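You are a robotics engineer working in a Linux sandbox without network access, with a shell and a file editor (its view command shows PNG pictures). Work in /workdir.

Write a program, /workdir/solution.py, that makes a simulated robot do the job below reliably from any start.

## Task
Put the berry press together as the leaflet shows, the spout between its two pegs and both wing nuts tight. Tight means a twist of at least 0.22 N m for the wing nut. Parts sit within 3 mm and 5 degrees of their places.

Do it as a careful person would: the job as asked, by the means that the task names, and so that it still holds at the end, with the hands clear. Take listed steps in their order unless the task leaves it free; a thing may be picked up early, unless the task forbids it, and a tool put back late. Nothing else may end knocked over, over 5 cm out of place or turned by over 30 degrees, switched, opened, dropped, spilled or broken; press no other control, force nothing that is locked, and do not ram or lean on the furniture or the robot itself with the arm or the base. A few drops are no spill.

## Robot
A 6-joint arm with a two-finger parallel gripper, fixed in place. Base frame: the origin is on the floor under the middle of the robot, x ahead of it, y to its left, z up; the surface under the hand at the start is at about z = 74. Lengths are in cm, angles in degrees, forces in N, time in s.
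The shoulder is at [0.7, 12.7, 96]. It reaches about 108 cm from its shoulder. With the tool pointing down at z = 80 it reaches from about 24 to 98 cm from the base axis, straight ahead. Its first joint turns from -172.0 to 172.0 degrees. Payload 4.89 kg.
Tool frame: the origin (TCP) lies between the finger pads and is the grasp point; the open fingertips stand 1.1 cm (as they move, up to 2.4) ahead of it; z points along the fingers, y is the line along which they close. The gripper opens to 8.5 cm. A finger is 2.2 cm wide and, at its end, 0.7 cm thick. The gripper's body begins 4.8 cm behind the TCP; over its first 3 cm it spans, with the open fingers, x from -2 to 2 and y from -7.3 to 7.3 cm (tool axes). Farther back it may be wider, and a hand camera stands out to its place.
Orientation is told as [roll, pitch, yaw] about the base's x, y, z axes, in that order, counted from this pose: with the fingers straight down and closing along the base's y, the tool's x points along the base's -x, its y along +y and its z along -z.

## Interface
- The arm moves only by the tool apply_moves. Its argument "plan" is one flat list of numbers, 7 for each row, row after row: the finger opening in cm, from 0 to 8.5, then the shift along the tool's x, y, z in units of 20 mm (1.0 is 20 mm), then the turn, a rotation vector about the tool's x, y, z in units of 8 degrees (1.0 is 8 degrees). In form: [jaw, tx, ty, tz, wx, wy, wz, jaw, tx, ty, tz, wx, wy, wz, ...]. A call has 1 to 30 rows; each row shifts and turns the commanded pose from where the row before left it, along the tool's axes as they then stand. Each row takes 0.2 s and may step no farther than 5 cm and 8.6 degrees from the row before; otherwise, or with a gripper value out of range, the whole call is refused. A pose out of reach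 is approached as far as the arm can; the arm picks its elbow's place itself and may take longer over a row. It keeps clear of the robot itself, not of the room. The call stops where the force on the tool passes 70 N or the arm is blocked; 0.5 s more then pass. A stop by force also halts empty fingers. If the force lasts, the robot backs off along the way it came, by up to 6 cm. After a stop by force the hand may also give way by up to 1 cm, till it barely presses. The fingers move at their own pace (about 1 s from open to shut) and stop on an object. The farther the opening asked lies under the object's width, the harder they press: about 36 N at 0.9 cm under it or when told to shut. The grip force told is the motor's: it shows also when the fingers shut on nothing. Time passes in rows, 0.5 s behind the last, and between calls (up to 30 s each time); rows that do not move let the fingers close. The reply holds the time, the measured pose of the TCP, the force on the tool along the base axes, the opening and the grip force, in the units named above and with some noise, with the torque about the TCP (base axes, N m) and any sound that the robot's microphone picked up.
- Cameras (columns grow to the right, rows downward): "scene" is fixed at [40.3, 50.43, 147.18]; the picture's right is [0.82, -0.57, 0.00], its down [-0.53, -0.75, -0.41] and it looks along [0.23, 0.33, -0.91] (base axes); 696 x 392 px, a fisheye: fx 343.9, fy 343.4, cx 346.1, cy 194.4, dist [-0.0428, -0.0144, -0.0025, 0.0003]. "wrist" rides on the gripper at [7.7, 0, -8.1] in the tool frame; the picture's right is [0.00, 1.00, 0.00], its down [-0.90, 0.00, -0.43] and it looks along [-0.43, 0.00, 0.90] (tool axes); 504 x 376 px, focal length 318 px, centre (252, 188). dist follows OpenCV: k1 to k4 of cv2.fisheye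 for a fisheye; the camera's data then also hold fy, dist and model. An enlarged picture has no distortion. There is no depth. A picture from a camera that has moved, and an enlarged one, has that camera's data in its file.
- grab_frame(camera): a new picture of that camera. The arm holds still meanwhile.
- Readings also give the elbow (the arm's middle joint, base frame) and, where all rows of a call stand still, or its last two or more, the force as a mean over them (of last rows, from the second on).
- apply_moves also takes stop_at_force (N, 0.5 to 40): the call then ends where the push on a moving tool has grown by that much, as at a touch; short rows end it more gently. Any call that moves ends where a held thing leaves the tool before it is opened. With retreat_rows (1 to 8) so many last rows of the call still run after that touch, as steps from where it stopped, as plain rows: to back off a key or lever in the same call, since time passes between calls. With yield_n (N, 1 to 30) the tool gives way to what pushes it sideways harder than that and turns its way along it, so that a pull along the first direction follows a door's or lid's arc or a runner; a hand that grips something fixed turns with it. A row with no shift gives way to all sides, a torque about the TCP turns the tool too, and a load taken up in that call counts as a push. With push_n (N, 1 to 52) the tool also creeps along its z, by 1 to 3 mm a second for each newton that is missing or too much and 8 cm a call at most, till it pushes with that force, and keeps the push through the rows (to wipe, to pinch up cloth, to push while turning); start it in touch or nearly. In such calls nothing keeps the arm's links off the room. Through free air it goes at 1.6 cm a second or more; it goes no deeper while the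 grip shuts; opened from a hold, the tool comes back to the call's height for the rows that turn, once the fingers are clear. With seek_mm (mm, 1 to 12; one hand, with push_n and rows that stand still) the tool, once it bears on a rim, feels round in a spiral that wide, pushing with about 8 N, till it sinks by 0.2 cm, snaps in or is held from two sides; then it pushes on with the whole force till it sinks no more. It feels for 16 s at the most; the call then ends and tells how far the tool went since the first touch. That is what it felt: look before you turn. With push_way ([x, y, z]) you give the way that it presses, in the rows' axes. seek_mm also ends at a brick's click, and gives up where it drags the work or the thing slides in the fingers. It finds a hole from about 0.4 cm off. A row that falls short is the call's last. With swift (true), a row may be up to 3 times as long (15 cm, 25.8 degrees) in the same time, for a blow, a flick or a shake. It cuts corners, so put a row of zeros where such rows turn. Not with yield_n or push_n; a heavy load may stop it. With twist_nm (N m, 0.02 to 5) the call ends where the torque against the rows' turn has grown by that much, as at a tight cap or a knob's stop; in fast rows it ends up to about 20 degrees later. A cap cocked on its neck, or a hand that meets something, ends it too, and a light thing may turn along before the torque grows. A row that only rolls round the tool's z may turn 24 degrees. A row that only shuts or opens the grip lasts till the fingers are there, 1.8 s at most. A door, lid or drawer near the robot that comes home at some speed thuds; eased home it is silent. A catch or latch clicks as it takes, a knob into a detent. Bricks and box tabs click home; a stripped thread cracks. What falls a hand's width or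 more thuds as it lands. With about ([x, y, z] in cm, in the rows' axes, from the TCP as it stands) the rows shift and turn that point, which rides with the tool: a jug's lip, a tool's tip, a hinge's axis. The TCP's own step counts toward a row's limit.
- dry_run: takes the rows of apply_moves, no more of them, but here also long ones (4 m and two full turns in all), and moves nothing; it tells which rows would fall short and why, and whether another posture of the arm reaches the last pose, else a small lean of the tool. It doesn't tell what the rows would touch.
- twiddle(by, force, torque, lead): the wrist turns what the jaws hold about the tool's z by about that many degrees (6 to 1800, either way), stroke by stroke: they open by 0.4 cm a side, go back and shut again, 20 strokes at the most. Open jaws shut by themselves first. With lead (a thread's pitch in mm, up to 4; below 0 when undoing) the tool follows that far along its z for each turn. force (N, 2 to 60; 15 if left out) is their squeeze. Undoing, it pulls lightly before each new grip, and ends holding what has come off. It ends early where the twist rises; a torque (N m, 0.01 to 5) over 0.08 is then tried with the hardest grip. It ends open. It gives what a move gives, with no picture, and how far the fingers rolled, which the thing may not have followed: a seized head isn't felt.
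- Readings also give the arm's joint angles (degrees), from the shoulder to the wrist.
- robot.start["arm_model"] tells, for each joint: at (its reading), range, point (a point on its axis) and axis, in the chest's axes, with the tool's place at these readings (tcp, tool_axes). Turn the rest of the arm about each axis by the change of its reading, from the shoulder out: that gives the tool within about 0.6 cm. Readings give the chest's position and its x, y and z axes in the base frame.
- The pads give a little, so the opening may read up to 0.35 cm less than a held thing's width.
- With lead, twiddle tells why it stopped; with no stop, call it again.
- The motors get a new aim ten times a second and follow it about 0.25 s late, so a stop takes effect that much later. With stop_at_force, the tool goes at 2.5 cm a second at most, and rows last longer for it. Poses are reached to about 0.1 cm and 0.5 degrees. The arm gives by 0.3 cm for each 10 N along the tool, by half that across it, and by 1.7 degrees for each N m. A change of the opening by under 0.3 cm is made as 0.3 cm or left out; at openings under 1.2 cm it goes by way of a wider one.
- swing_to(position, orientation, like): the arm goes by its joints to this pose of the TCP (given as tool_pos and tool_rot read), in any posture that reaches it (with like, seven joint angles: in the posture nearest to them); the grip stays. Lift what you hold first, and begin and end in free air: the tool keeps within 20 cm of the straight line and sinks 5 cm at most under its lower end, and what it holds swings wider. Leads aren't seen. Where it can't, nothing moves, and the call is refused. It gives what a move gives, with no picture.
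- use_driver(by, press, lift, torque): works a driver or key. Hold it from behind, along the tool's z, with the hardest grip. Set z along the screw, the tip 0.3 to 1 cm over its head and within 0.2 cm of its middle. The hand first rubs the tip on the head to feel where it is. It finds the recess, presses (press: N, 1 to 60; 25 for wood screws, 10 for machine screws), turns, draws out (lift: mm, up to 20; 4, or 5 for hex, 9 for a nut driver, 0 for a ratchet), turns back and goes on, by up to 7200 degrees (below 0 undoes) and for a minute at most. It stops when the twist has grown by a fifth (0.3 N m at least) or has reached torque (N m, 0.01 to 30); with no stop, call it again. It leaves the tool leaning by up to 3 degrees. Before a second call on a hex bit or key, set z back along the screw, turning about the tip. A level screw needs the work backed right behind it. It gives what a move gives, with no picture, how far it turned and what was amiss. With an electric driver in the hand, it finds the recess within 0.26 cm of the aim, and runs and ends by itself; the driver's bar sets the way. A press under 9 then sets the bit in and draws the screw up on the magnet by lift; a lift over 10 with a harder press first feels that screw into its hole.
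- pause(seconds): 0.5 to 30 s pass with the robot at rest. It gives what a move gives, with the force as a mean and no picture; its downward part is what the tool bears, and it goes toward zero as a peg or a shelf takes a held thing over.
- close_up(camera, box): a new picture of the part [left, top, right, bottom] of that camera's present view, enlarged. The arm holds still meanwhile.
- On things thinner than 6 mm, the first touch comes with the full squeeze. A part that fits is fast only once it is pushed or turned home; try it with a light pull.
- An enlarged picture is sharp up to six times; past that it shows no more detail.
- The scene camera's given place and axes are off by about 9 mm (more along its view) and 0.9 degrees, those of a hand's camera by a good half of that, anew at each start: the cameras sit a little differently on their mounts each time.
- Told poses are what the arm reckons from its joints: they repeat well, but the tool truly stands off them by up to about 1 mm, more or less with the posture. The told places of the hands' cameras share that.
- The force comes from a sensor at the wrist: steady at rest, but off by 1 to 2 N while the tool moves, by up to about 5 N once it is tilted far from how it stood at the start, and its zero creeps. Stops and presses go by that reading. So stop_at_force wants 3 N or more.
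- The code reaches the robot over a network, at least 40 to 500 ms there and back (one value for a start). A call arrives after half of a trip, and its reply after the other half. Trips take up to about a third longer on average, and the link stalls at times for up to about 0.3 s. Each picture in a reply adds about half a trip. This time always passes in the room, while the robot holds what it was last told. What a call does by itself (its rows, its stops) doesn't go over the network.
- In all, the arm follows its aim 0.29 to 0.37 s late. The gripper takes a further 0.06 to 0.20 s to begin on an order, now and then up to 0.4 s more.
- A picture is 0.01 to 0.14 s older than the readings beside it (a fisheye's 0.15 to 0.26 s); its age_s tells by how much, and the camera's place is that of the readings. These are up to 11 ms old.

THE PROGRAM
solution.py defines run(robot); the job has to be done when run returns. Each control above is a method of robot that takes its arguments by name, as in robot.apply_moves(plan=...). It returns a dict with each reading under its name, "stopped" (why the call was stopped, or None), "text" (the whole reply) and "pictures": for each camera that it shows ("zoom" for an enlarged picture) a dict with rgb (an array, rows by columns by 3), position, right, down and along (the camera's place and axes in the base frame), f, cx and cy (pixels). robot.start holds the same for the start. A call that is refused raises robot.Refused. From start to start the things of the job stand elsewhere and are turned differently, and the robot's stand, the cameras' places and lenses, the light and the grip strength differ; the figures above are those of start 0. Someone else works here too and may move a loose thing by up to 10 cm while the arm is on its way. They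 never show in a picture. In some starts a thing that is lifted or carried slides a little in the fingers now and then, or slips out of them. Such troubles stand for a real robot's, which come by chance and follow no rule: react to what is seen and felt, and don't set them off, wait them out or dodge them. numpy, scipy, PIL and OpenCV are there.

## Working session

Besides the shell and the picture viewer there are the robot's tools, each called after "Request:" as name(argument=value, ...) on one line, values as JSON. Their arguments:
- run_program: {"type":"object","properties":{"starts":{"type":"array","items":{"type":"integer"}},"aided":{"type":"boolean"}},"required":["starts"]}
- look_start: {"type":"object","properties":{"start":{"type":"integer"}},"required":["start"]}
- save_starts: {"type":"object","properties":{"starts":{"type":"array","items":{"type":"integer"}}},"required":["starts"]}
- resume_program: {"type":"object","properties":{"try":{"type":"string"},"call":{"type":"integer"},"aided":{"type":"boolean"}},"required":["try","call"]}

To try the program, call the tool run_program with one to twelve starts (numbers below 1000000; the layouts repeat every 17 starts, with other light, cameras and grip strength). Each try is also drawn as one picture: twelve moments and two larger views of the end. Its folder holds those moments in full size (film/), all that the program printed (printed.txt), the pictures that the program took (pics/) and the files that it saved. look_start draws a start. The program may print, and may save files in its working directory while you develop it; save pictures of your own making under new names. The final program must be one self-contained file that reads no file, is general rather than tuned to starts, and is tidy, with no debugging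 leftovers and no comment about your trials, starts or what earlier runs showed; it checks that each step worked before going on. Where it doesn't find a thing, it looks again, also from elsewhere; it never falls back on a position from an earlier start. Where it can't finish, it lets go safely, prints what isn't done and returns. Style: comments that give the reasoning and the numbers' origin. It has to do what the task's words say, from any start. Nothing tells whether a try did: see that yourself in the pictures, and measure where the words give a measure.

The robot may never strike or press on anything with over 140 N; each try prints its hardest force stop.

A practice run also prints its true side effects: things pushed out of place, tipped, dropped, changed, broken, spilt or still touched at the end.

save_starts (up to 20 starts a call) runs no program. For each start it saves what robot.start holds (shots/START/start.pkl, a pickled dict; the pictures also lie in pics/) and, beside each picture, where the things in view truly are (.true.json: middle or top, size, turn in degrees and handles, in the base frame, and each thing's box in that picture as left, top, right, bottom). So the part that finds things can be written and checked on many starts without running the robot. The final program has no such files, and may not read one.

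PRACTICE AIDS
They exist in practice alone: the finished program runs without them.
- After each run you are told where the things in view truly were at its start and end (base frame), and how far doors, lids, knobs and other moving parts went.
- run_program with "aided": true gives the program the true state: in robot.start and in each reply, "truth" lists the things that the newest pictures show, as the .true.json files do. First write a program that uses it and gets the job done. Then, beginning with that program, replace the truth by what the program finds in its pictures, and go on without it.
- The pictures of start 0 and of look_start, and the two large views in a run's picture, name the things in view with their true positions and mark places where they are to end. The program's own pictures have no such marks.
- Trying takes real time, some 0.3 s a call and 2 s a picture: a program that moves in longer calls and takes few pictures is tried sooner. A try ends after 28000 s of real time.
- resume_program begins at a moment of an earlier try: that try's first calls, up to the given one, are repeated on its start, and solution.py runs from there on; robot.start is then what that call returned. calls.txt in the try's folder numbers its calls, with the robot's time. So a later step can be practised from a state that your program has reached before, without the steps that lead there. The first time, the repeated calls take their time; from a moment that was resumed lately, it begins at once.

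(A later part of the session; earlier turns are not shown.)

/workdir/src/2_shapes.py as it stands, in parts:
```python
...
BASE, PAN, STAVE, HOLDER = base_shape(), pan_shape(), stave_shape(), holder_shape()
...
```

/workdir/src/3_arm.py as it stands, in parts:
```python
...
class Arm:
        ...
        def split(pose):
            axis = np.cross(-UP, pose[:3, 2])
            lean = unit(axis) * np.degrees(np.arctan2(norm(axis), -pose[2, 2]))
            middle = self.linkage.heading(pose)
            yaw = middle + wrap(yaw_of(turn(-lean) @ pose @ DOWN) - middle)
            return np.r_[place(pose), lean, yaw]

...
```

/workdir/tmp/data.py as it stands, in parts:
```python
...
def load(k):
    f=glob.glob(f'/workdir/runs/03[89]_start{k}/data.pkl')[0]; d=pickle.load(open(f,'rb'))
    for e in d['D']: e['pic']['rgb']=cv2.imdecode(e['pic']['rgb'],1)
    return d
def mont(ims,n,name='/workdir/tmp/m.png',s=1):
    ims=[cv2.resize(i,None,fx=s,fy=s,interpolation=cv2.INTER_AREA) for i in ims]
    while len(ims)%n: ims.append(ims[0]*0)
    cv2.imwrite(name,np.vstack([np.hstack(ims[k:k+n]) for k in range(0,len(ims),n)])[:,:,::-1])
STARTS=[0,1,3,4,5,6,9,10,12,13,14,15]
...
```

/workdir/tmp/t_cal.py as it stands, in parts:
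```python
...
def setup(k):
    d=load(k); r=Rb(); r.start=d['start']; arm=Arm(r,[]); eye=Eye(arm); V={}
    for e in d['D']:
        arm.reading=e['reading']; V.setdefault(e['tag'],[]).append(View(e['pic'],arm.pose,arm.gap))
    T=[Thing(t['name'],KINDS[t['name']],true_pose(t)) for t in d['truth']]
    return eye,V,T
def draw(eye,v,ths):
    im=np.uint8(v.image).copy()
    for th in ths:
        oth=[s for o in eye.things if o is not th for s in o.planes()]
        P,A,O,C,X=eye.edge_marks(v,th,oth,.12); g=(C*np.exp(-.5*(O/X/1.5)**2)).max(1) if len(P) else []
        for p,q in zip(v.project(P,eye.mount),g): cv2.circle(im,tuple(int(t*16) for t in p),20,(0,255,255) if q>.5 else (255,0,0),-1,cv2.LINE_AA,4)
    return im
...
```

```bash
cd /workdir; cat src/4_eye.py
```

```text
# ---------------------------------------------------------------------------------------------
# Seeing
# ---------------------------------------------------------------------------------------------

CELL = 0.35                                   # grid of the search by colour


def ramp(values, low, high):
    return np.clip((values - low) / (high - low), 0, 1)


def lookup(image, pixels, outside=0.0):
    pixels = pixels.astype(np.float32)
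    return cv2.remap(image, pixels[..., 0], pixels[..., 1], cv2.INTER_LINEAR,
                     borderValue=outside)


class View:
    """A picture of the wrist camera, with the told poses of camera and tool."""

    def __init__(self, picture, tool, opening):
        self.image = picture['rgb'].astype(np.float32)
        self.size = np.array(self.image.shape[1::-1])
        self.focal, self.centre = picture['f'], np.array([picture['cx'], picture['cy']]) - 0.5
        u, _, vt = np.linalg.svd(np.c_[picture['right'], picture['down'], picture['along']])
        self.told = shift(picture['position'])
        self.told[:3, :3] = u @ vt
        self.tool = tool
        self.fingers = Thing('fingers', finger_solids(opening), tool)
        self.colours = None

    def project(self, points, mount):
        local = moved(inv(self.told @ mount), points)
        return local[..., :2] / np.maximum(local[..., 2:], 0.1) * self.focal + self.centre

    def colour(self, name):
        """How much each pixel looks like a material, judged against the grey of the table.

        In the logs of red/green and green/blue, the paint lies near (-0.4, 0.3), the wood near
        (0.35, 0.35), brass near (0.4, 1.0), the pan's rim near (-0.1, -0.5), and the red wall,
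        which must count as none of them, near (0.7, 0.15).
        """
        if self.colours is None:
            logs = np.log(cv2.GaussianBlur(self.image, (0, 0), 0.7) + 8)
            a, b, light = logs[..., 0] - logs[..., 1], logs[..., 1] - logs[..., 2], logs[..., 1]
            grey = (np.abs(a) < 0.2) & (np.abs(b) < 0.2) & (light > 4)
            if grey.mean() > 0.2:
                a, b = a - np.median(a[grey]), b - np.median(b[grey])
            self.colours = {
                'green': ramp(b - a, 0.25, 0.5) * ramp(-a, 0.08, 0.2),
                'wood': (ramp(a + b, 0.25, 0.45) * ramp(b - 0.35 * a, 0, 0.08)
                         * ramp(a, 0.05, 0.15) * ramp(b, 0.9, 0.7)),
                'brass': ramp(b, 0.45, 0.8),
                'blue': ramp(-b, 0.1, 0.35),
                'white': ramp(light, 4.6, 5.55) * ramp(np.hypot(a, b), 0.3, 0.1)}
        return self.colours[name]

    def open_part(self, mount):
        """1 where the fingers are not in the picture."""
        mask = np.ones(self.image.shape[:2], np.float32)
        for corners in self.fingers.shape.corners:
            pixels = self.project(moved(self.tool, corners), mount).astype(np.int32)
            cv2.fillConvexPoly(mask, cv2.convexHull(pixels), 0)
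        return mask


class Eye:
    def __init__(self, arm):
        self.arm, self.things = arm, arm.things
        self.mount = np.eye(4)                # from the camera's told pose to its true one
        self.random = np.random.default_rng(0)

    def snap(self):
        return self.view_of(self.arm.robot.grab_frame(camera='wrist'), 'wrist')

    def zoom(self, wide, points, margin=1.0):
        """An enlarged picture round the points; the arm stands as it did for the wide one."""
        pixels = wide.project(points, self.mount)
        pad = margin * wide.focal / np.median(norm(points - place(wide.told)))
        low, high = (np.clip(p, 0, wide.size) for p in (pixels.min(0) - pad, pixels.max(0) + pad))
        share = max(((high - low) / wide.size).max(), 1 / 6)     # sharp up to six times
        if share > 0.85:
            return wide
        corner = np.clip((low + high - share * wide.size) / 2, 0, (1 - share) * wide.size)
        box = [int(v) for v in (*corner, *(corner + share * wide.size))]
        return self.view_of(self.arm.robot.close_up(camera='wrist', box=box), 'zoom')

    def view_of(self, reply, name):
        return View(reply['pictures'][name], self.arm.pose, self.arm.gap)

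    # ----- rough places, by colour

    def search(self, views, pattern, middle, reach, count=1):
        """The best places for a pattern on the table within reach of the middle.

        Each layer of the pattern is compared with a level cut through the room at its height,
        as the views show it on average. So what lies higher or lower than the part, such as
        a table's legs, is smeared and scores badly. Gives pairs of a score up to 1 and a pose.
        """
        size = max(np.abs(points).max() for _, _, points, _ in pattern.layers)
        half, ticks = int(size * 1.42 / CELL) + 1, np.arange(-reach - size, reach + size, CELL)
        x, y = np.meshgrid(middle[0] + ticks, middle[1] + ticks)
        masks, cuts = [view.open_part(self.mount) for view in views], {}
        for colour, height in {layer[:2] for layer in pattern.layers}:
            grid, total, seen = np.dstack([x, y, 0 * x + TABLE + height]), 0, 0
            for view, mask in zip(views, masks):
                pixels = view.project(grid, self.mount)
                total = total + lookup(view.colour(colour) * mask, pixels)
                seen = seen + lookup(mask, pixels)
            cuts[colour, height] = (total + 0.03) / (seen + 0.1)    # unseen counts as 0.3
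        scores = []
        for yaw in pattern.yaws:
            kernels = {key: np.zeros((2 * half + 1,) * 2, np.float32) for key in cuts}
            for colour, height, points, weight in pattern.layers:
                cells = np.round(points @ turn(UP * yaw)[:2, :2].T / CELL).astype(int) + half
                np.add.at(kernels[colour, height], tuple(cells.T[::-1]), weight / len(points))
            scores.append(sum(cv2.filter2D(cuts[key], -1, kernels[key]) for key in cuts))
        best, yaws = np.max(scores, 0), np.argmax(scores, 0)
        best[(np.hypot(x - middle[0], y - middle[1]) > reach) | (np.hypot(x, y) > 120)] = -1
        found = []
        for _ in range(count):
            k = np.unravel_index(best.argmax(), best.shape)
            found.append((best[k], flat(x[k], y[k], TABLE, pattern.yaws[yaws[k]])))
            best[np.hypot(x - x[k], y - y[k]) < size] = -1
        return found

    # ----- exact poses, by edges

    def edge_marks(self, view, thing, others, reach):
        """Looks across each edge point of the thing that is in sight, for steps in the picture.

        Gives the points, the directions looked along, and for each point the distances (cm)
        and the clearness (0 to 1) of the four best steps, and how exact such a distance is.
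        """
        eye, edges = place(view.told @ self.mount), thing.shape.edges
        sharp = moved(thing.pose, edges[:, :3])
        way, face1, face2 = (edges[:, k:k + 3] @ thing.pose[:3, :3].T for k in (3, 6, 9))
        sight, faces = unit(eye - sharp), face1 + face2
        across = unit(np.cross(way, sight))
        across[(across * faces).sum(1) < 0] *= -1
        points = sharp + edges[:, 12:13] * (across - faces)
        front1, front2, rod = (face1 * sight).sum(1), (face2 * sight).sum(1), norm(faces) < 0.1
        shown = rod | (front1 * front2 < 0) | ((edges[:, 13] > 0) & (front1 > 0) & (front2 > 0))
        pixels = view.project(points, self.mount)
        shown &= ((pixels > 5) & (pixels < view.size - 6)).all(1)
        shown &= np.abs((way * sight).sum(1)) < 0.98
        shown &= ~Solids(thing.planes()).hide(np.where(rod[:, None], points, sharp), eye, 0.03)
        shown &= ~Solids(others + view.fingers.planes()).hide(points + 0.3 * sight, eye, -0.05)
        points, across, way, pixels = points[shown], across[shown], way[shown], pixels[shown]
        if len(points) == 0:
            return points, across, np.zeros((0, 4)), np.zeros((0, 4)), np.zeros((0, 1))

        tangent = unit(view.project(points + 0.01 * way, self.mount) - pixels)
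        normal = tangent[:, ::-1] * [-1, 1]
        scale = ((view.project(points + 0.01 * across, self.mount) - pixels) * normal).sum(1) * 100
        steps = np.arange(-(n := int(2 * reach * np.median(np.abs(scale))) + 8), n + 1) / 2
        lines = pixels[:, None] + steps[:, None] * normal[:, None]
        profile = np.mean([lookup(view.image, lines + k * tangent[:, None], (np.nan,) * 3)
                           for k in (-2, -1, 0, 1, 2)], 0)
        slope = np.nan_to_num(norm(gaussian_filter1d(profile, 1.6, axis=1, order=1)))
        peaks = np.where(slope >= maximum_filter1d(slope, 5, axis=1), slope, 0)
        peaks[:, [0, 1, -2, -1]] = 0
        rows, best = np.arange(len(points))[:, None], np.argsort(-peaks, 1)[:, :4]
        best = np.clip(best, 1, len(steps) - 2)
        left, top, right = (slope[rows, best + k] for k in (-1, 0, 1))
        offsets = steps[best] + 0.25 * (left - right) / np.minimum(left - 2 * top + right, -1e-6)
        contrast = peaks[rows, best] / (np.nan_to_num(profile.mean(2))[rows, best] + 40)
        scale = scale[:, None]
        return (points, across, offsets / scale, ramp(contrast, 0.008, 0.04),
                np.hypot(0.03, 0.45 / scale))

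    def fit(self, views, thing, spread, frame=None, mount_spread=(0,) * 6):
        """Moves the thing's pose till its edges lie on those in the views.

        spread tells how far off the pose may be, in shifts along and turns about the axes of
        frame (level ones at the thing's foot if left out); with mount_spread the camera's mount
        is fitted too. Gives the share of the edges in sight that were found, and their number.
        """
        frame = shift(place(thing.pose)) if frame is None else frame
        spread = np.r_[spread, mount_spread] * np.tile(np.repeat([1, np.pi / 180], 3), 2)
        others = [solid for other in self.things if other is not thing for solid in other.planes()]
        arm = np.percentile(norm(moved(thing.pose, thing.shape.edges[:, :3]) - place(frame)), 80)
        reach = max(spread[:3]) + arm * max(spread[3:6]) + max(spread[6:9]) + 40 * max(spread[9:])
        total = np.zeros(12)                  # in units of the spread
        for window in (reach, min(reach, 0.25), 0.12):
            found = []
            for view in views:
                points, across, *marks = self.edge_marks(view, thing, others, window)
                camera = view.told @ self.mount
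                slopes = [sign * v @ axes[:3, :3] for sign, axes in ((1, frame), (-1, camera))
                          for v in (across, np.cross(points - place(axes), across))]
                found.append([np.hstack(slopes) * spread, *marks])
            found = [np.vstack(column) for column in zip(*found)]
            if len(found[0]) < 12:
                return 0.0, 0
            change, agree = self.best_change(*found, total, window, window == reach)
            total += change
            change = change * spread
            step = shift(change[:3]) @ turn(np.degrees(change[3:6]))
            thing.pose = frame @ step @ inv(frame) @ thing.pose
            self.mount = self.mount @ shift(change[6:9]) @ turn(np.degrees(change[9:]))
        return agree.mean(), len(agree)

    def best_change(self, slopes, offsets, clear, exact, total, window, widely):
        """The change that puts most points on a clear step: the best of many guesses, each
        improved by least squares with ever less patience for points that lie off."""
        def match(changes, width):
            misses = offsets - (changes @ slopes.T)[..., None]
            return misses, clear * np.exp(-0.5 * (misses / width) ** 2)

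        guesses = np.zeros((1, 12))
        if widely:
            tried = self.random.uniform(-1, 1, (2000, 12))
            scores = np.concatenate([match(part, np.hypot(window / 8, exact))[1].max(2).sum(1)
                                     for part in np.split(tried, 20)])
            guesses = np.vstack([guesses, tried[np.argsort(-scores)[:11]]])
        for slack in window / 4 * 0.65 ** np.arange(10):
            width = np.hypot(slack, exact)
            misses, weights = match(guesses, width)
            nearest = weights.argmax(2)[..., None]
            misses, weights = (np.take_along_axis(v, nearest, 2)[..., 0] for v in (misses, weights))
            weighted = slopes.T * weights[:, None] / (3 * width.T) ** 2   # neighbours err alike
            pull = weighted @ misses[..., None] - 4 * (total + guesses)[..., None]
            guesses = guesses + np.linalg.solve(weighted @ slopes + 4 * np.eye(12), pull)[..., 0]
        agree = match(guesses, 1.5 * exact)[1].max(2)
        best = agree.sum(1).argmax()
        return guesses[best], agree[best]


class Pattern:
    """Where a part shows its colour (positive weights) and where not, at some heights."""

    def __init__(self, yaws, *layers):
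        self.yaws = list(yaws)
        self.layers = [(colour, height, np.array(points), weight)
                       for colour, height, points, weight in layers]


def ring(*radii):
    return [along(a)[:2] * r for r in radii for a in np.arange(0, 360, 20 / max(r, 1))]


def patch(half_x, half_y, x=0.0, y=0.0):
    return list(product(x + np.linspace(-half_x, half_x, int(4 * half_x) + 2),
                        y + np.linspace(-half_y, half_y, int(4 * half_y) + 2)))


def border(half_x, half_y):
    return [p for p in patch(half_x, half_y) if abs(p[0]) > half_x - 0.6 or abs(p[1]) > half_y - 0.6]


PATTERNS = {
    BASE: Pattern(range(0, 180, 4), ('green', 1.6, patch(12.2, 9.2), 0.5),
                  ('green', 1.6, border(12.2, 9.2), 0.5), ('green', 1.6, border(14, 11), -1)),
    PAN: Pattern([0], ('blue', 2.85, ring(8.03), 1), ('blue', 2.85, ring(6.8, 9.2), -1)),
    HOOP: Pattern(range(0, 45, 9), ('green', 1.5, polygon(8, 5.9) + ring(5.8, 6.3), 1),
                  ('green', 1.5, ring(2, 4), -0.5), ('green', 1.5, ring(8), -0.5)),
    RAM: Pattern([0], ('wood', 1.0, ring(2, 3.5, 4.5), 0.6), ('wood', 1.0, ring(6, 6.5), -1),
                 ('wood', 6.0, ring(0.5, 1.2), 0.2), ('wood', 11.0, ring(0.5, 1.2), 0.2)),
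    BEAM: Pattern(range(0, 180, 3), ('wood', 1.1, patch(12.2, 1.6), 1),
                  ('wood', 1.1, border(13.8, 3.2), -1)),
    NUT: Pattern(range(0, 180, 12), ('brass', 0.8, ring(0.8), 0.6),
                 ('brass', 1.6, patch(0.4, 0, 1.7) + patch(0.4, 0, -1.7), 0.4),
                 ('brass', 0.8, ring(3.5), -1)),
    HOLDER: Pattern(range(0, 180, 4), ('wood', 0.8, patch(9.2, 5.7), 0.5),
                    ('wood', 0.8, border(9.2, 5.7), 0.5), ('wood', 0.8, border(10.8, 7.3), -1)),
}
```

```bash
cd /workdir; cat dev/collect.py tmp/data.py tmp/t_cal.py tmp/t_parts.py
```

```text
import pickle
KINDS={'juice pan':PAN,'press stave':STAVE,'basket hoop':HOOP,'press ram':RAM,'press beam':BEAM,'wing nut':NUT,'berry press base':BASE,'stave holder':HOLDER,'leaflet':LEAFLET}
def true_pose(t):
    P=flat(*t['centre'][:2],t['foot_top_z'][0],t['yaw'])
    return P@shift([0,1.8,0]) if t['name']=='juice pan' else P
def run(robot):
    things=[]; arm=Arm(robot,things); D=[]; seen={}
    def snap(tag,box=None):
        r=robot.grab_frame(camera='wrist') if box is None else robot.close_up(camera='wrist',box=box)
        p=list(r['pictures'].values())[0]
        D.append(dict(tag=tag,pic=dict(p,rgb=cv2.imencode('.png',p['rgb'])[1]),reading={k:v for k,v in arm.reading.items() if k not in('pictures','truth')}))
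        for t in r.get('truth',[]):
            k=(t['name'],tuple(t['centre']))
            if k not in seen and t['name'] in KINDS:
                seen[k]=t; things.append(Thing(t['name'],KINDS[t['name']],true_pose(t)))
        return p
    def zoom(tag,p,P):
        d=P-p['position']; u=np.c_[d@p['right'],d@p['down']]/(d@p['along'])[:,None]*p['f']+[252,188]
        c=(u.min(0)+u.max(0))/2; h=max((u.max(0)-u.min(0))/[504,376])*.5*np.array([504,376])+np.array([4,3])*5
        lo=np.clip(c-h,0,None); hi=np.minimum(c+h,[504,376]); snap(tag,[int(v) for v in(*lo,*hi)])
    arm.move(at(np.r_[place(arm.aim)[:2],115],arm.aim))
    az=[-75,-45,-15,15,45,75]
    if arm.aim[1,3]>0: az=az[::-1]
    for r,z,lean,A in((48,118,0,az),(66,116,18,az[::-1])):
        for a in A:
            try: arm.travel(tool_pose(*(along(a)*r)[:2],z,a,lean)); snap('survey')
            except Setback as e: print(e,r,a)
    def look(th,views,tag):
        P=moved(th.pose,th.shape.edges[:,:3]); c=(P.min(0)+P.max(0))/2; n=0
        for d,y,l in views:
            for dl in (0,12,24,-12):
                g=viewing_pose(c,d,bearing(c)+y,l+dl)
                if arm.room(g,arm.obstacles(),8.5)>2: break
            else: print('skip',tag,d,y,l); continue
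            try: arm.travel(g)
            except Setback as e: print(e,tag,d,y,l); continue
            p=snap(tag+'_wide'); zoom(tag,p,P)
    for th in list(things):
        if th.shape is BASE: look(th,[(42,0,20),(38,-60,-10),(42,-130,15),(38,60,15),(42,130,-10),(34,0,-10)],'base')
    for th in sorted(things,key=lambda t:bearing(place(t.pose))):
        if th.shape in(PAN,HOOP,RAM,BEAM,NUT,HOLDER): look(th,[(38,0,5),(30,70,0)],th.name.split()[-1])
    pickle.dump(dict(D=D,truth=list(seen.values()),start={k:v for k,v in robot.start.items() if k!='pictures'}),open('data.pkl','wb'))
    print([(t['name'],t['centre'],t['yaw'],t['size']) for t in seen.values() if t['name'] in('leaflet','berry press base') or t['name'] not in KINDS])
import pickle,glob,cv2,numpy as np
def load(k):
    f=glob.glob(f'/workdir/runs/03[89]_start{k}/data.pkl')[0]; d=pickle.load(open(f,'rb'))
    for e in d['D']: e['pic']['rgb']=cv2.imdecode(e['pic']['rgb'],1)
    return d
def mont(ims,n,name='/workdir/tmp/m.png',s=1):
    ims=[cv2.resize(i,None,fx=s,fy=s,interpolation=cv2.INTER_AREA) for i in ims]
    while len(ims)%n: ims.append(ims[0]*0)
    cv2.imwrite(name,np.vstack([np.hstack(ims[k:k+n]) for k in range(0,len(ims),n)])[:,:,::-1])
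STARTS=[0,1,3,4,5,6,9,10,12,13,14,15]
def src(g,pat='[1-4]'):
    exec(''.join(open(f).read() for f in sorted(glob.glob(f'/workdir/src/{pat}_*.py'))),g)
    exec(open('/workdir/dev/collect.py').read().split('def run')[0],g)
np.set_printoptions(suppress=True,precision=2,linewidth=170)
import sys,time; sys.path.insert(0,'tmp')
from data import *
src(globals())
class Rb: pass
def setup(k):
    d=load(k); r=Rb(); r.start=d['start']; arm=Arm(r,[]); eye=Eye(arm); V={}
    for e in d['D']:
        arm.reading=e['reading']; V.setdefault(e['tag'],[]).append(View(e['pic'],arm.pose,arm.gap))
    T=[Thing(t['name'],KINDS[t['name']],true_pose(t)) for t in d['truth']]
    return eye,V,T
def draw(eye,v,ths):
    im=np.uint8(v.image).copy()
    for th in ths:
        oth=[s for o in eye.things if o is not th for s in o.planes()]
        P,A,O,C,X=eye.edge_marks(v,th,oth,.12); g=(C*np.exp(-.5*(O/X/1.5)**2)).max(1) if len(P) else []
        for p,q in zip(v.project(P,eye.mount),g): cv2.circle(im,tuple(int(t*16) for t in p),20,(0,255,255) if q>.5 else (255,0,0),-1,cv2.LINE_AA,4)
    return im
def err(P,Q,per=360): return f'({P[0,3]-Q[0,3]:.2f},{P[1,3]-Q[1,3]:.2f},{wrap(yaw_of(P)-yaw_of(Q),per):.1f})'
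if __name__=='__main__':
    M={}
    for k in STARTS:
        eye,V,T=setup(k); tb=[t for t in T if t.shape is BASE][0]; t0=time.time()
        c=eye.search(V['survey'],PATTERNS[BASE],[35,0],95,2); t1=time.time()
        P=c[0][1]
        if abs(wrap(yaw_of(P)-yaw_of(tb.pose)))>90: P=P@turn(UP*180)
        b=Thing('base',BASE,P); eye.things.append(b); e0=err(P,tb.pose)
        q=eye.fit(V['base'],b,(1,1,0,0,0,3),mount_spread=(.8,.8,1,.8,.8,.8))
        q2=eye.fit(V['base'],b,(.2,.2,0,0,0,.5),mount_spread=(.3,.3,.3,.3,.3,.3))
        print(k,np.array([c[0][0],c[1][0]]),e0,np.array(q),np.array(q2),err(b.pose,tb.pose),place(eye.mount),rotvec(eye.mount),f'{t1-t0:.1f}s {time.time()-t1:.1f}s')
        M[k]=eye.mount
        S=Shape(); S.solid(rectangle(.1,.1),20,21)
        for s_ in(1,-1):
            S.line([1.1,s_*4.27,.9],[1.1,s_*4.27,-2.2],EX,-EY*s_,crease=True,spacing=.1); S.line([-1.1,s_*4.27,.9],[-1.1,s_*4.27,-2.2],-EX,-EY*s_,crease=True,spacing=.1)
            S.line([1.1,s_*4.3,1.13],[1.1,s_*4.95,1.13],EX,UP,crease=True,spacing=.05);S.line([1.1,s_*4.27,1.13],[-1.1,s_*4.27,1.13],-EY*s_,UP,crease=True,spacing=.1)
        o=[]
        for v in V['survey'][:12:3]:
            v.fingers=Thing('',S,v.tool); p=Thing('p',S,v.tool); q=eye.fit([v],p,(.3,.3,.3,0,0,0),v.tool); o.append(np.r_[place(inv(v.tool)@p.pose),q[0]])
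        print('      pads',np.median(o,0))
        if k==STARTS[2]: mont([draw(eye,v,[b]) for v in V['base']],3)
    pickle.dump(M,open('tmp/mounts.pkl','wb'))
exec(open('tmp/t_cal.py').read().split("if __name__")[0])
M=pickle.load(open('tmp/mounts.pkl','rb')); I=[]
N={'pan':(PAN,360),'hoop':(HOOP,45),'ram':(RAM,1e-3),'beam':(BEAM,180),'nut':(NUT,180),'holder':(HOLDER,180)}
for name in sys.argv[1:]:
  S,per=N[name]
  for k in STARTS:
    eye,V,T=setup(k); eye.mount=M[k]; eye.things+=[t for t in T if t.shape is not S and t.shape is not LEAFLET]
    G=eye.search(V['survey'],PATTERNS[S],[35,0],95,4 if S is NUT else 2); tr=[t for t in T if t.shape is S]
    out=f'{name} {k:2d} '+' '.join(f'{s:.2f}'+''.join(err(P,t.pose,per) for t in tr if norm(place(P)-place(t.pose))<3) for s,P in G)
    for w,z in zip(V[name+'_wide'],V[name]):
        t=min(tr,key=lambda t:norm(z.project(place(t.pose),eye.mount)-[252,188]))
        s,P=eye.search([w],PATTERNS[S],place(t.pose)+[1,1,0],4)[0]; R=[]
        for dy in(range(0,360,20) if S is PAN else [0]):
            th=Thing(name,S,P@turn(UP*dy)); q=eye.fit([z],th,(.8,.8,0,0,0,{PAN:12,NUT:25,HOOP:12,RAM:0}.get(S,5))); R.append((q,th))
        R.sort(key=lambda r:-r[0][0]); q,th=R[0]; second=[r[0][0] for r in R if abs(wrap(yaw_of(r[1].pose)-yaw_of(th.pose)))>10][:1]
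        out+=f' | {s:.2f} {norm(place(P)-place(t.pose)):.1f} {q[0]:.2f}'+''.join(f'/{x:.2f}' for x in second)+err(th.pose,t.pose,per)
        if k in(1,14): I.append(draw(eye,z,[th]))
    print(out)
mont(I,4)
```

```bash
cd /workdir; time python3 tmp/t_parts.py hoop ram 2>&1 | tail -30; cp tmp/m.png tmp/m1.png; time python3 tmp/t_parts.py beam holder 2>&1 | tail -30
```

```text
hoop  0 0.91(-0.00,0.30,9.0) 0.25 | 0.86 0.3 0.24(0.11,0.13,-18.5) | 0.79 0.2 0.83(0.05,0.06,0.6)
hoop  1 0.91(-0.05,-0.20,2.0) 0.18 | 0.87 0.2 0.49(0.09,-0.07,4.0) | 0.85 0.2 0.83(-0.04,-0.03,0.5)
hoop  3 0.92(-0.00,0.05,-6.0) 0.17 | 0.86 0.3 0.20(0.10,0.15,21.1) | 0.81 0.2 0.51(0.00,0.11,3.4)
hoop  4 0.89(0.30,-0.00,12.0) 0.18 | 0.87 0.2 0.52(0.18,-0.04,4.2) | 0.88 0.3 0.35(0.07,0.05,-9.9)
hoop  5 0.91(0.05,0.25,4.0) 0.17 | 0.85 0.3 0.23(0.11,0.17,20.2) | 0.76 0.2 0.75(-0.07,0.04,0.0)
hoop  6 0.90(0.15,0.20,19.0) 0.22 | 0.87 0.3 0.26(0.07,0.16,15.9) | 0.86 0.2 0.84(-0.06,0.00,0.2)
hoop  9 0.92(-0.25,0.05,-2.0) 0.18 | 0.89 0.2 0.25(0.16,-0.20,-18.5) | 0.87 0.3 0.25(0.07,-0.06,-17.3)
hoop 10 0.92(0.15,-0.00,10.0) 0.18 | 0.87 0.3 0.24(0.09,0.08,-17.6) | 0.81 0.2 0.84(0.02,-0.03,0.3)
hoop 12 0.90(0.05,-0.05,-3.0) 0.17 | 0.85 0.2 0.22(0.16,-0.05,22.3) | 0.80 0.2 0.23(0.05,0.11,11.9)
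hoop 13 0.90(0.10,-0.20,19.0) 0.18 | 0.86 0.3 0.85(-0.00,-0.08,0.7) | 0.84 0.2 0.86(-0.02,-0.05,0.7)
hoop 14 0.86(0.25,0.10,0.0) 0.19 | 0.86 0.3 0.22(0.14,0.05,-20.1) | 0.76 0.3 0.23(0.14,0.20,16.9)
hoop 15 0.92(0.20,0.30,18.0) 0.22 | 0.86 0.3 0.86(0.01,0.12,-0.1) | 0.80 0.2 0.24(-0.04,0.18,17.6)
ram  0 0.84(0.25,0.35,0.0) 0.45 | 0.78 0.3 0.83(0.07,0.01,0.0) | 0.77 0.8 0.76(0.01,0.02,0.0)
ram  1 0.82(0.20,0.05,-0.0) 0.47 | 0.85 0.7 0.86(-0.01,-0.01,-0.0) | 0.88 0.4 0.77(-0.00,-0.02,-0.0)
ram  3 0.84(0.30,0.60,-0.0) 0.44 | 0.78 0.3 0.78(0.05,0.07,-0.0) | 0.77 0.8 0.72(-0.00,0.05,-0.0)
ram  4 0.85(0.10,-0.00,-0.0) 0.42 | 0.86 0.1 0.89(0.01,0.01,-0.0) | 0.85 0.1 0.83(0.01,0.01,-0.0)
ram  5 0.80(-0.20,0.50,-0.0) 0.42 | 0.87 0.4 0.80(-0.02,-0.01,-0.0) | 0.84 0.3 0.80(-0.01,0.02,-0.0)
ram  6 0.81(0.30,0.25,-0.0) 0.44 | 0.77 0.9 0.86(0.01,0.10,-0.0) | 0.86 0.5 0.81(0.02,0.06,-0.0)
ram  9 0.84(-0.10,-0.25,0.0) 0.42 | 0.82 0.7 0.87(-0.01,-0.10,0.0) | 0.83 0.1 0.75(-0.03,-0.10,0.0)
ram 10 0.81(-0.10,0.30,0.0) 0.46 | 0.84 0.4 0.85(0.02,0.01,0.0) | 0.86 0.1 0.83(0.04,0.02,0.0)
ram 12 0.83(0.55,0.40,-0.0) 0.45 | 0.86 0.7 0.85(0.04,0.07,-0.0) | 0.87 0.4 0.86(0.07,0.06,-0.0)
ram 13 0.83(0.15,0.35,0.0) 0.43 | 0.87 0.7 0.85(0.03,0.01,0.0) | 0.86 0.3 0.79(0.08,-0.02,0.0)
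ram 14 0.84(-0.20,0.30,0.0) 0.44 | 0.83 0.4 0.80(0.05,0.01,0.0) | 0.57 0.3 0.77(0.04,-0.01,0.0)
ram 15 0.85(0.10,0.25,0.0) 0.46 | 0.84 0.7 0.81(0.08,0.15,0.0) | 0.85 0.3 0.80(0.04,0.11,0.0)
beam  0 0.94(0.30,0.25,-1.0) 0.48 | 0.88 0.8 0.91(0.04,-0.05,-0.2) | 0.84 0.8 0.88(-0.00,0.02,-0.2)
beam  1 0.93(0.15,-0.20,1.0) 0.55 | 0.90 0.4 0.94(-0.03,-0.02,0.1) | 0.82 0.7 0.86(0.04,0.00,0.1)
beam  3 0.95(0.10,0.05,0.0) 0.49 | 0.91 0.5 0.94(0.10,0.01,0.1) | 0.80 1.8 0.69(0.22,1.58,0.0)
beam  4 0.91(0.30,0.05,1.0) 0.56 | 0.90 0.4 0.93(0.07,0.01,0.3) | 0.83 1.4 0.64(1.23,-0.10,0.4)
beam  5 0.94(0.20,0.40,0.0) 0.59 | 0.89 0.5 0.91(-0.01,0.01,0.3) | 0.85 0.8 0.87(-0.02,0.05,0.4)
beam  6 0.88(0.25,0.25,-1.0) 0.61 | 0.88 0.4 0.92(0.04,0.03,-0.2) | 0.83 1.0 0.62(0.77,0.79,-0.1)
beam  9 0.86(-0.15,-0.45,-2.0) 0.51 | 0.91 0.0 0.96(-0.12,-0.01,-0.5) | 0.89 0.5 0.93(-0.06,-0.02,-0.5)
beam 10 0.95(0.30,-0.00,-1.0) 0.53 | 0.90 0.5 0.95(0.04,-0.01,0.6) | 0.90 0.4 0.91(0.06,-0.05,0.6)
beam 12 0.94(0.25,-0.00,-1.0) 0.46 | 0.87 0.4 0.89(-0.02,0.03,0.4) | 0.82 1.4 0.56(1.45,0.01,0.4)
beam 13 0.91(0.60,0.30,0.0) 0.49 | 0.90 0.8 0.92(-0.01,0.02,0.4)
beam 14 0.92(0.30,0.05,1.0) 0.55 | 0.91 0.4 0.94(0.09,-0.08,0.7) | 0.87 1.3 0.64(0.81,0.77,0.6)
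beam 15 0.95(0.20,0.15,0.0) 0.56 | 0.90 0.4 0.91(0.03,0.01,-0.1) | 0.85 1.0 0.59(0.78,0.79,0.0)
holder  0 0.74(-0.00,0.10,-2.0) 0.37 | 0.70 0.3 0.94(0.19,0.16,0.5) | 0.50 0.6 0.00(-0.15,0.55,2.0)
Traceback (most recent call last):
  File "/workdir/tmp/t_parts.py", line 10, in <module>
    for w,z in zip(V[name+'_wide'],V[name]):
                   ~^^^^^^^^^^^^^^
KeyError: 'holder_wide'
real	0m15.652s
user	0m16.110s
sys	0m0.523s

real	0m26.232s
user	0m25.423s
sys	0m1.285s
```

View /workdir/tmp/m1.png

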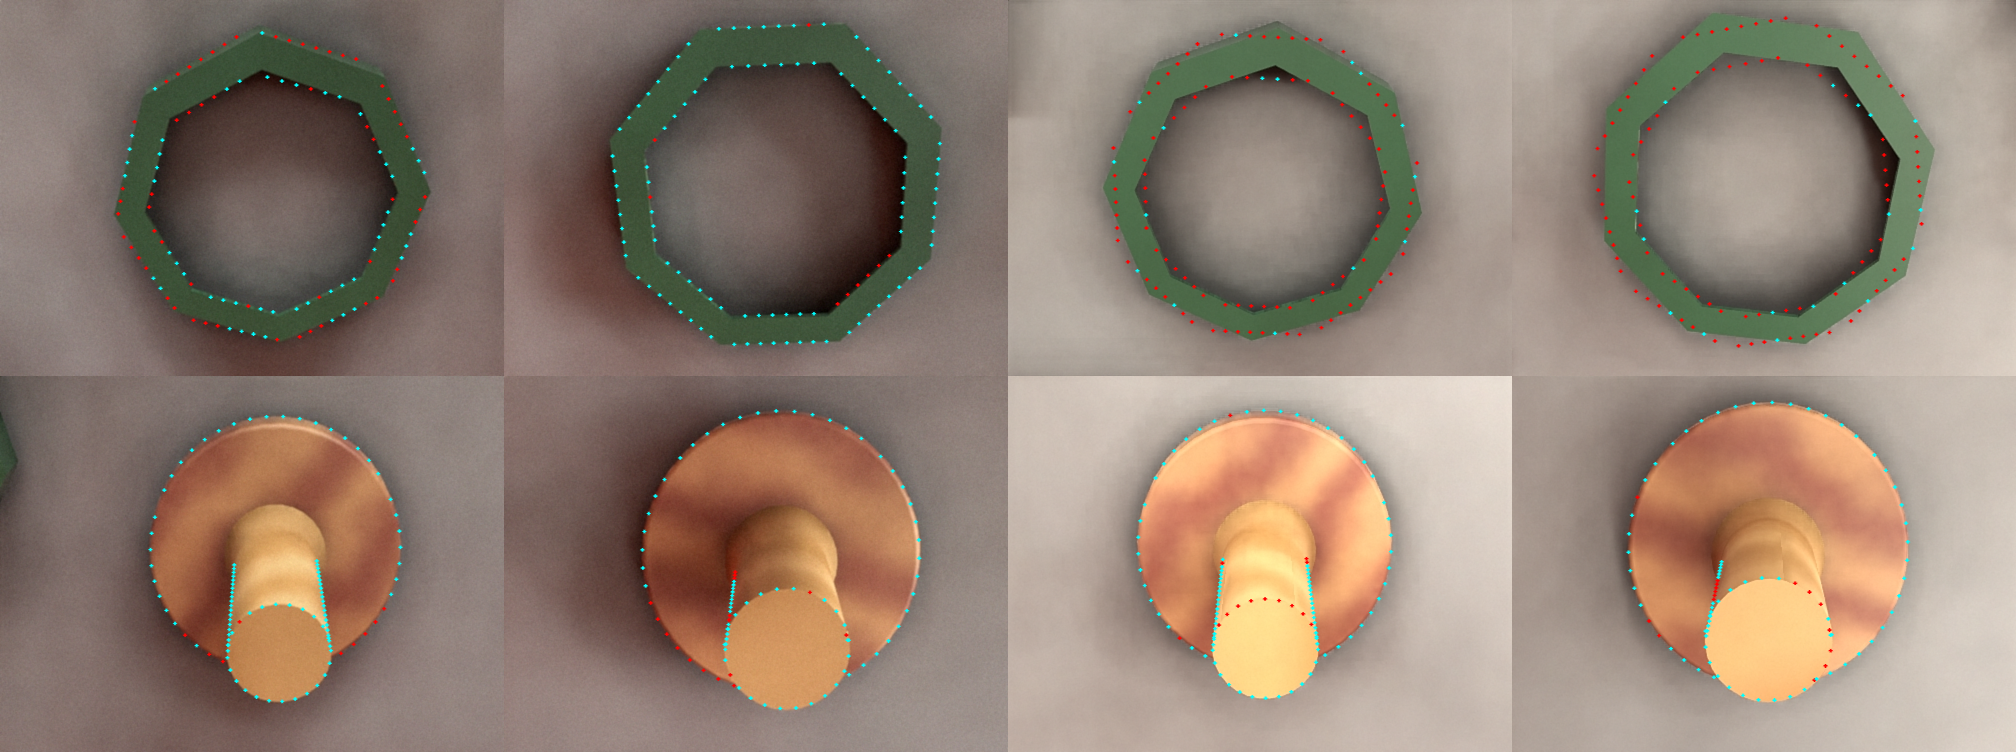

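View /workdir/tmp/m.png

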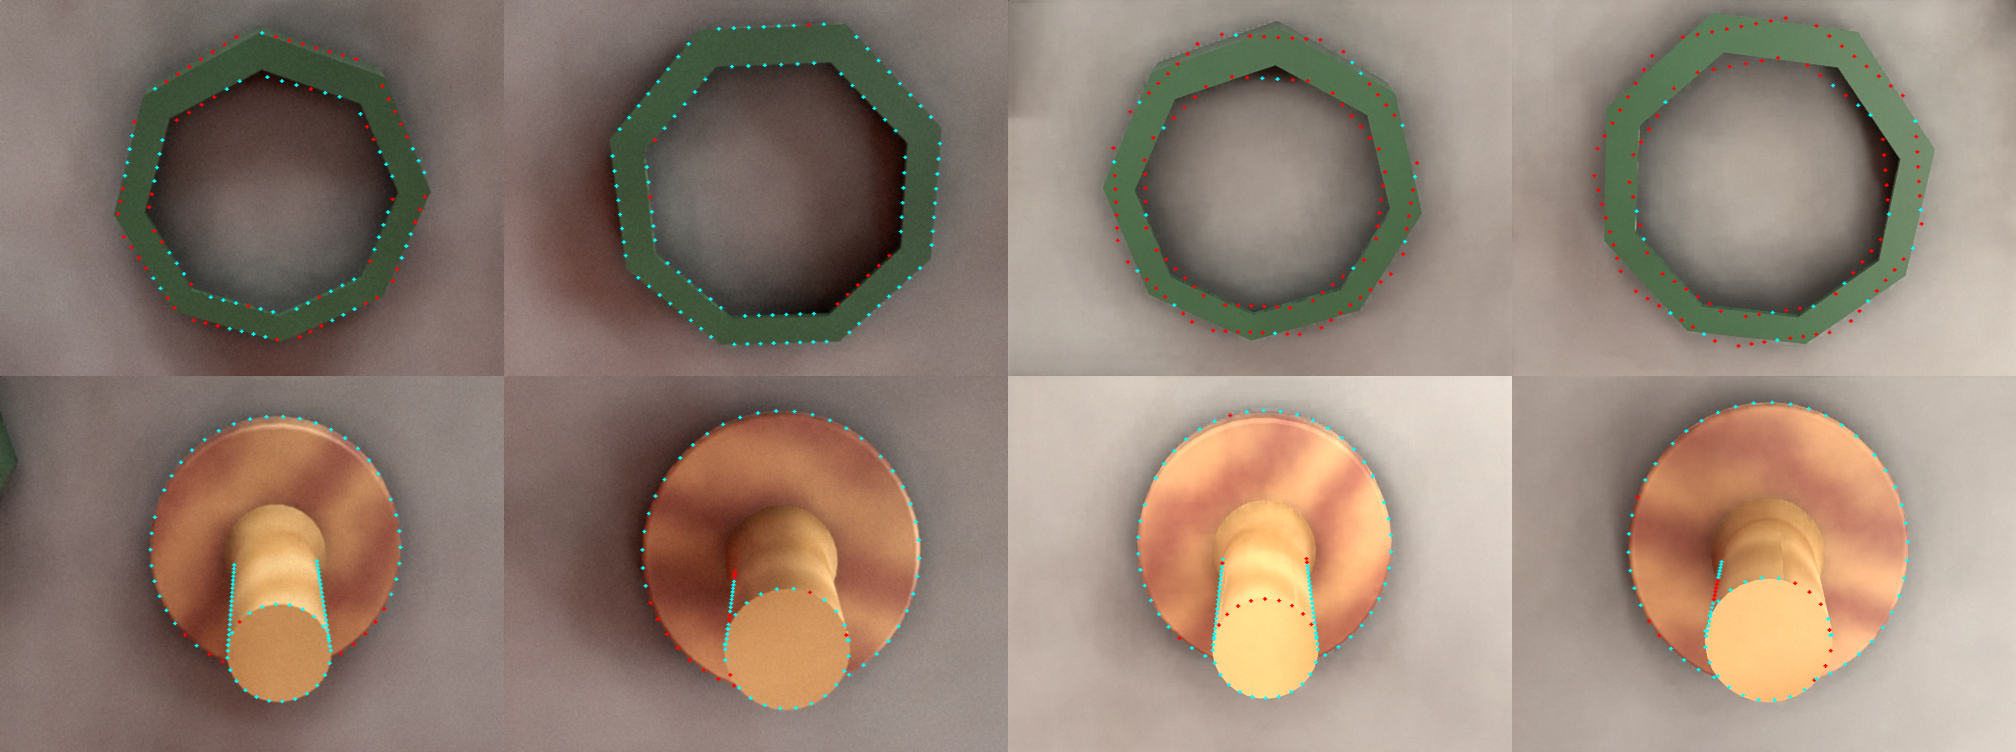

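```bash
cd /workdir; cat > tmp/t_y.py <<'E'
exec(open('tmp/t_cal.py').read().split("if __name__")[0])
for k in STARTS:
    d=load(k); print(k,sorted({e['tag'] for e in d['D'] if 'wide' not in e['tag']}),[(t['name'][:6],t['centre'],t['size'],t['yaw'],t['foot_top_z']) for t in d['truth'] if t['name'] in('stave holder','leaflet')], sum(t['name']=='press stave' for t in d['truth']))
eye,V,T=setup(0)
d=load(0); print([ (t['centre'],t['yaw']) for t in d['truth'] if t['name']=='press stave'])
mont([draw(eye,v,[t for t in T if t.shape in (HOLDER,STAVE)]) for v in V['holder']+V['holder_wide']],2)
E
python3 tmp/t_y.py
```

```text
0 ['base', 'beam', 'holder', 'hoop', 'nut', 'pan', 'ram', 'survey'] [('stave ', [30.0, 46.7, 75.4], [19.0, 12.0, 2.8], -54.0, [74.0, 76.8]), ('leafle', [84.8, 52.8, 87.3], [42.0, 19.3, 26.5], -40.0, [74.0, 100.5])] 8
1 ['base', 'beam', 'hoop', 'nut', 'pan', 'ram', 'survey'] [('leafle', [95.4, -38.6, 87.3], [42.0, 19.3, 26.5], -86.0, [74.0, 100.5]), ('stave ', [53.9, 1.0, 75.4], [19.0, 12.0, 2.8], -121.0, [74.0, 76.8])] 8
3 ['base', 'beam', 'holder', 'hoop', 'nut', 'pan', 'ram', 'survey'] [('stave ', [39.5, 56.9, 75.4], [19.0, 12.0, 2.8], -71.0, [74.0, 76.8]), ('leafle', [91.3, 67.0, 87.3], [42.0, 19.3, 26.5], -45.0, [74.0, 100.5])] 8
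4 ['base', 'beam', 'holder', 'hoop', 'nut', 'pan', 'ram', 'survey'] [('stave ', [61.6, -14.1, 75.4], [19.0, 12.0, 2.8], -92.0, [74.0, 76.8]), ('leafle', [88.2, -48.7, 87.3], [42.0, 19.3, 26.5], -103.0, [74.0, 100.5])] 8
5 ['base', 'beam', 'holder', 'hoop', 'nut', 'pan', 'ram', 'survey'] [('stave ', [29.9, 52.4, 75.4], [19.0, 12.0, 2.8], -42.0, [74.0, 76.8]), ('leafle', [71.4, 65.5, 87.3], [42.0, 19.3, 26.5], -56.0, [74.0, 100.5])] 8
6 ['base', 'beam', 'holder', 'hoop', 'nut', 'pan', 'ram', 'survey'] [('stave ', [34.1, 39.4, 75.4], [19.0, 12.0, 2.8], -56.0, [74.0, 76.8]), ('leafle', [94.6, 41.3, 87.3], [42.0, 19.3, 26.5], -29.0, [74.0, 100.5])] 8
9 ['base', 'beam', 'holder', 'hoop', 'nut', 'pan', 'ram', 'survey'] [('stave ', [62.2, -0.6, 75.4], [19.0, 12.0, 2.8], -82.0, [74.0, 76.8]), ('leafle', [109.9, -39.9, 87.3], [42.0, 19.3, 26.5], -91.0, [74.0, 100.5])] 8
10 ['base', 'beam', 'holder', 'hoop', 'nut', 'pan', 'ram', 'survey'] [('stave ', [39.3, 35.4, 75.4], [19.0, 12.0, 2.8], -50.0, [74.0, 76.8]), ('leafle', [87.8, 56.4, 87.3], [42.0, 19.3, 26.5], -43.0, [74.0, 100.5])] 8
12 ['base', 'beam', 'holder', 'hoop', 'nut', 'pan', 'ram', 'survey'] [('stave ', [57.0, 14.8, 75.4], [19.0, 12.0, 2.8], -120.0, [74.0, 76.8]), ('leafle', [101.9, -18.0, 87.3], [42.0, 19.3, 26.5], -92.0, [74.0, 100.5])] 8
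13 ['base', 'beam', 'holder', 'hoop', 'nut', 'pan', 'ram', 'survey'] [('stave ', [41.2, 38.2, 75.4], [19.0, 12.0, 2.8], -10.0, [74.0, 76.8]), ('leafle', [103.2, 45.6, 87.3], [42.0, 19.3, 26.5], -40.0, [74.0, 100.5])] 8
14 ['base', 'beam', 'holder', 'hoop', 'nut', 'pan', 'ram', 'survey'] [('stave ', [45.0, 50.7, 75.4], [19.0, 12.0, 2.8], -30.0, [74.0, 76.8]), ('leafle', [94.4, 60.1, 87.3], [42.0, 19.3, 26.5], -45.0, [74.0, 100.5])] 8
15 ['base', 'beam', 'holder', 'hoop', 'nut', 'pan', 'ram', 'survey'] [('stave ', [23.5, 39.8, 75.4], [19.0, 12.0, 2.8], -35.0, [74.0, 76.8]), ('leafle', [84.3, 44.6, 87.3], [42.0, 19.3, 26.5], -42.0, [74.0, 100.5])] 8
[([22.8, 50.7, 80.3], 36.0), ([25.8, 46.7, 80.3], 36.0), ([28.8, 42.7, 80.3], 36.0), ([31.8, 38.6, 80.3], 36.0), ([28.3, 54.7, 80.3], 36.0), ([31.3, 50.7, 80.3], 36.0), ([34.2, 46.7, 80.3], 36.0), ([37.2, 42.7, 80.3], 36.0)]
```

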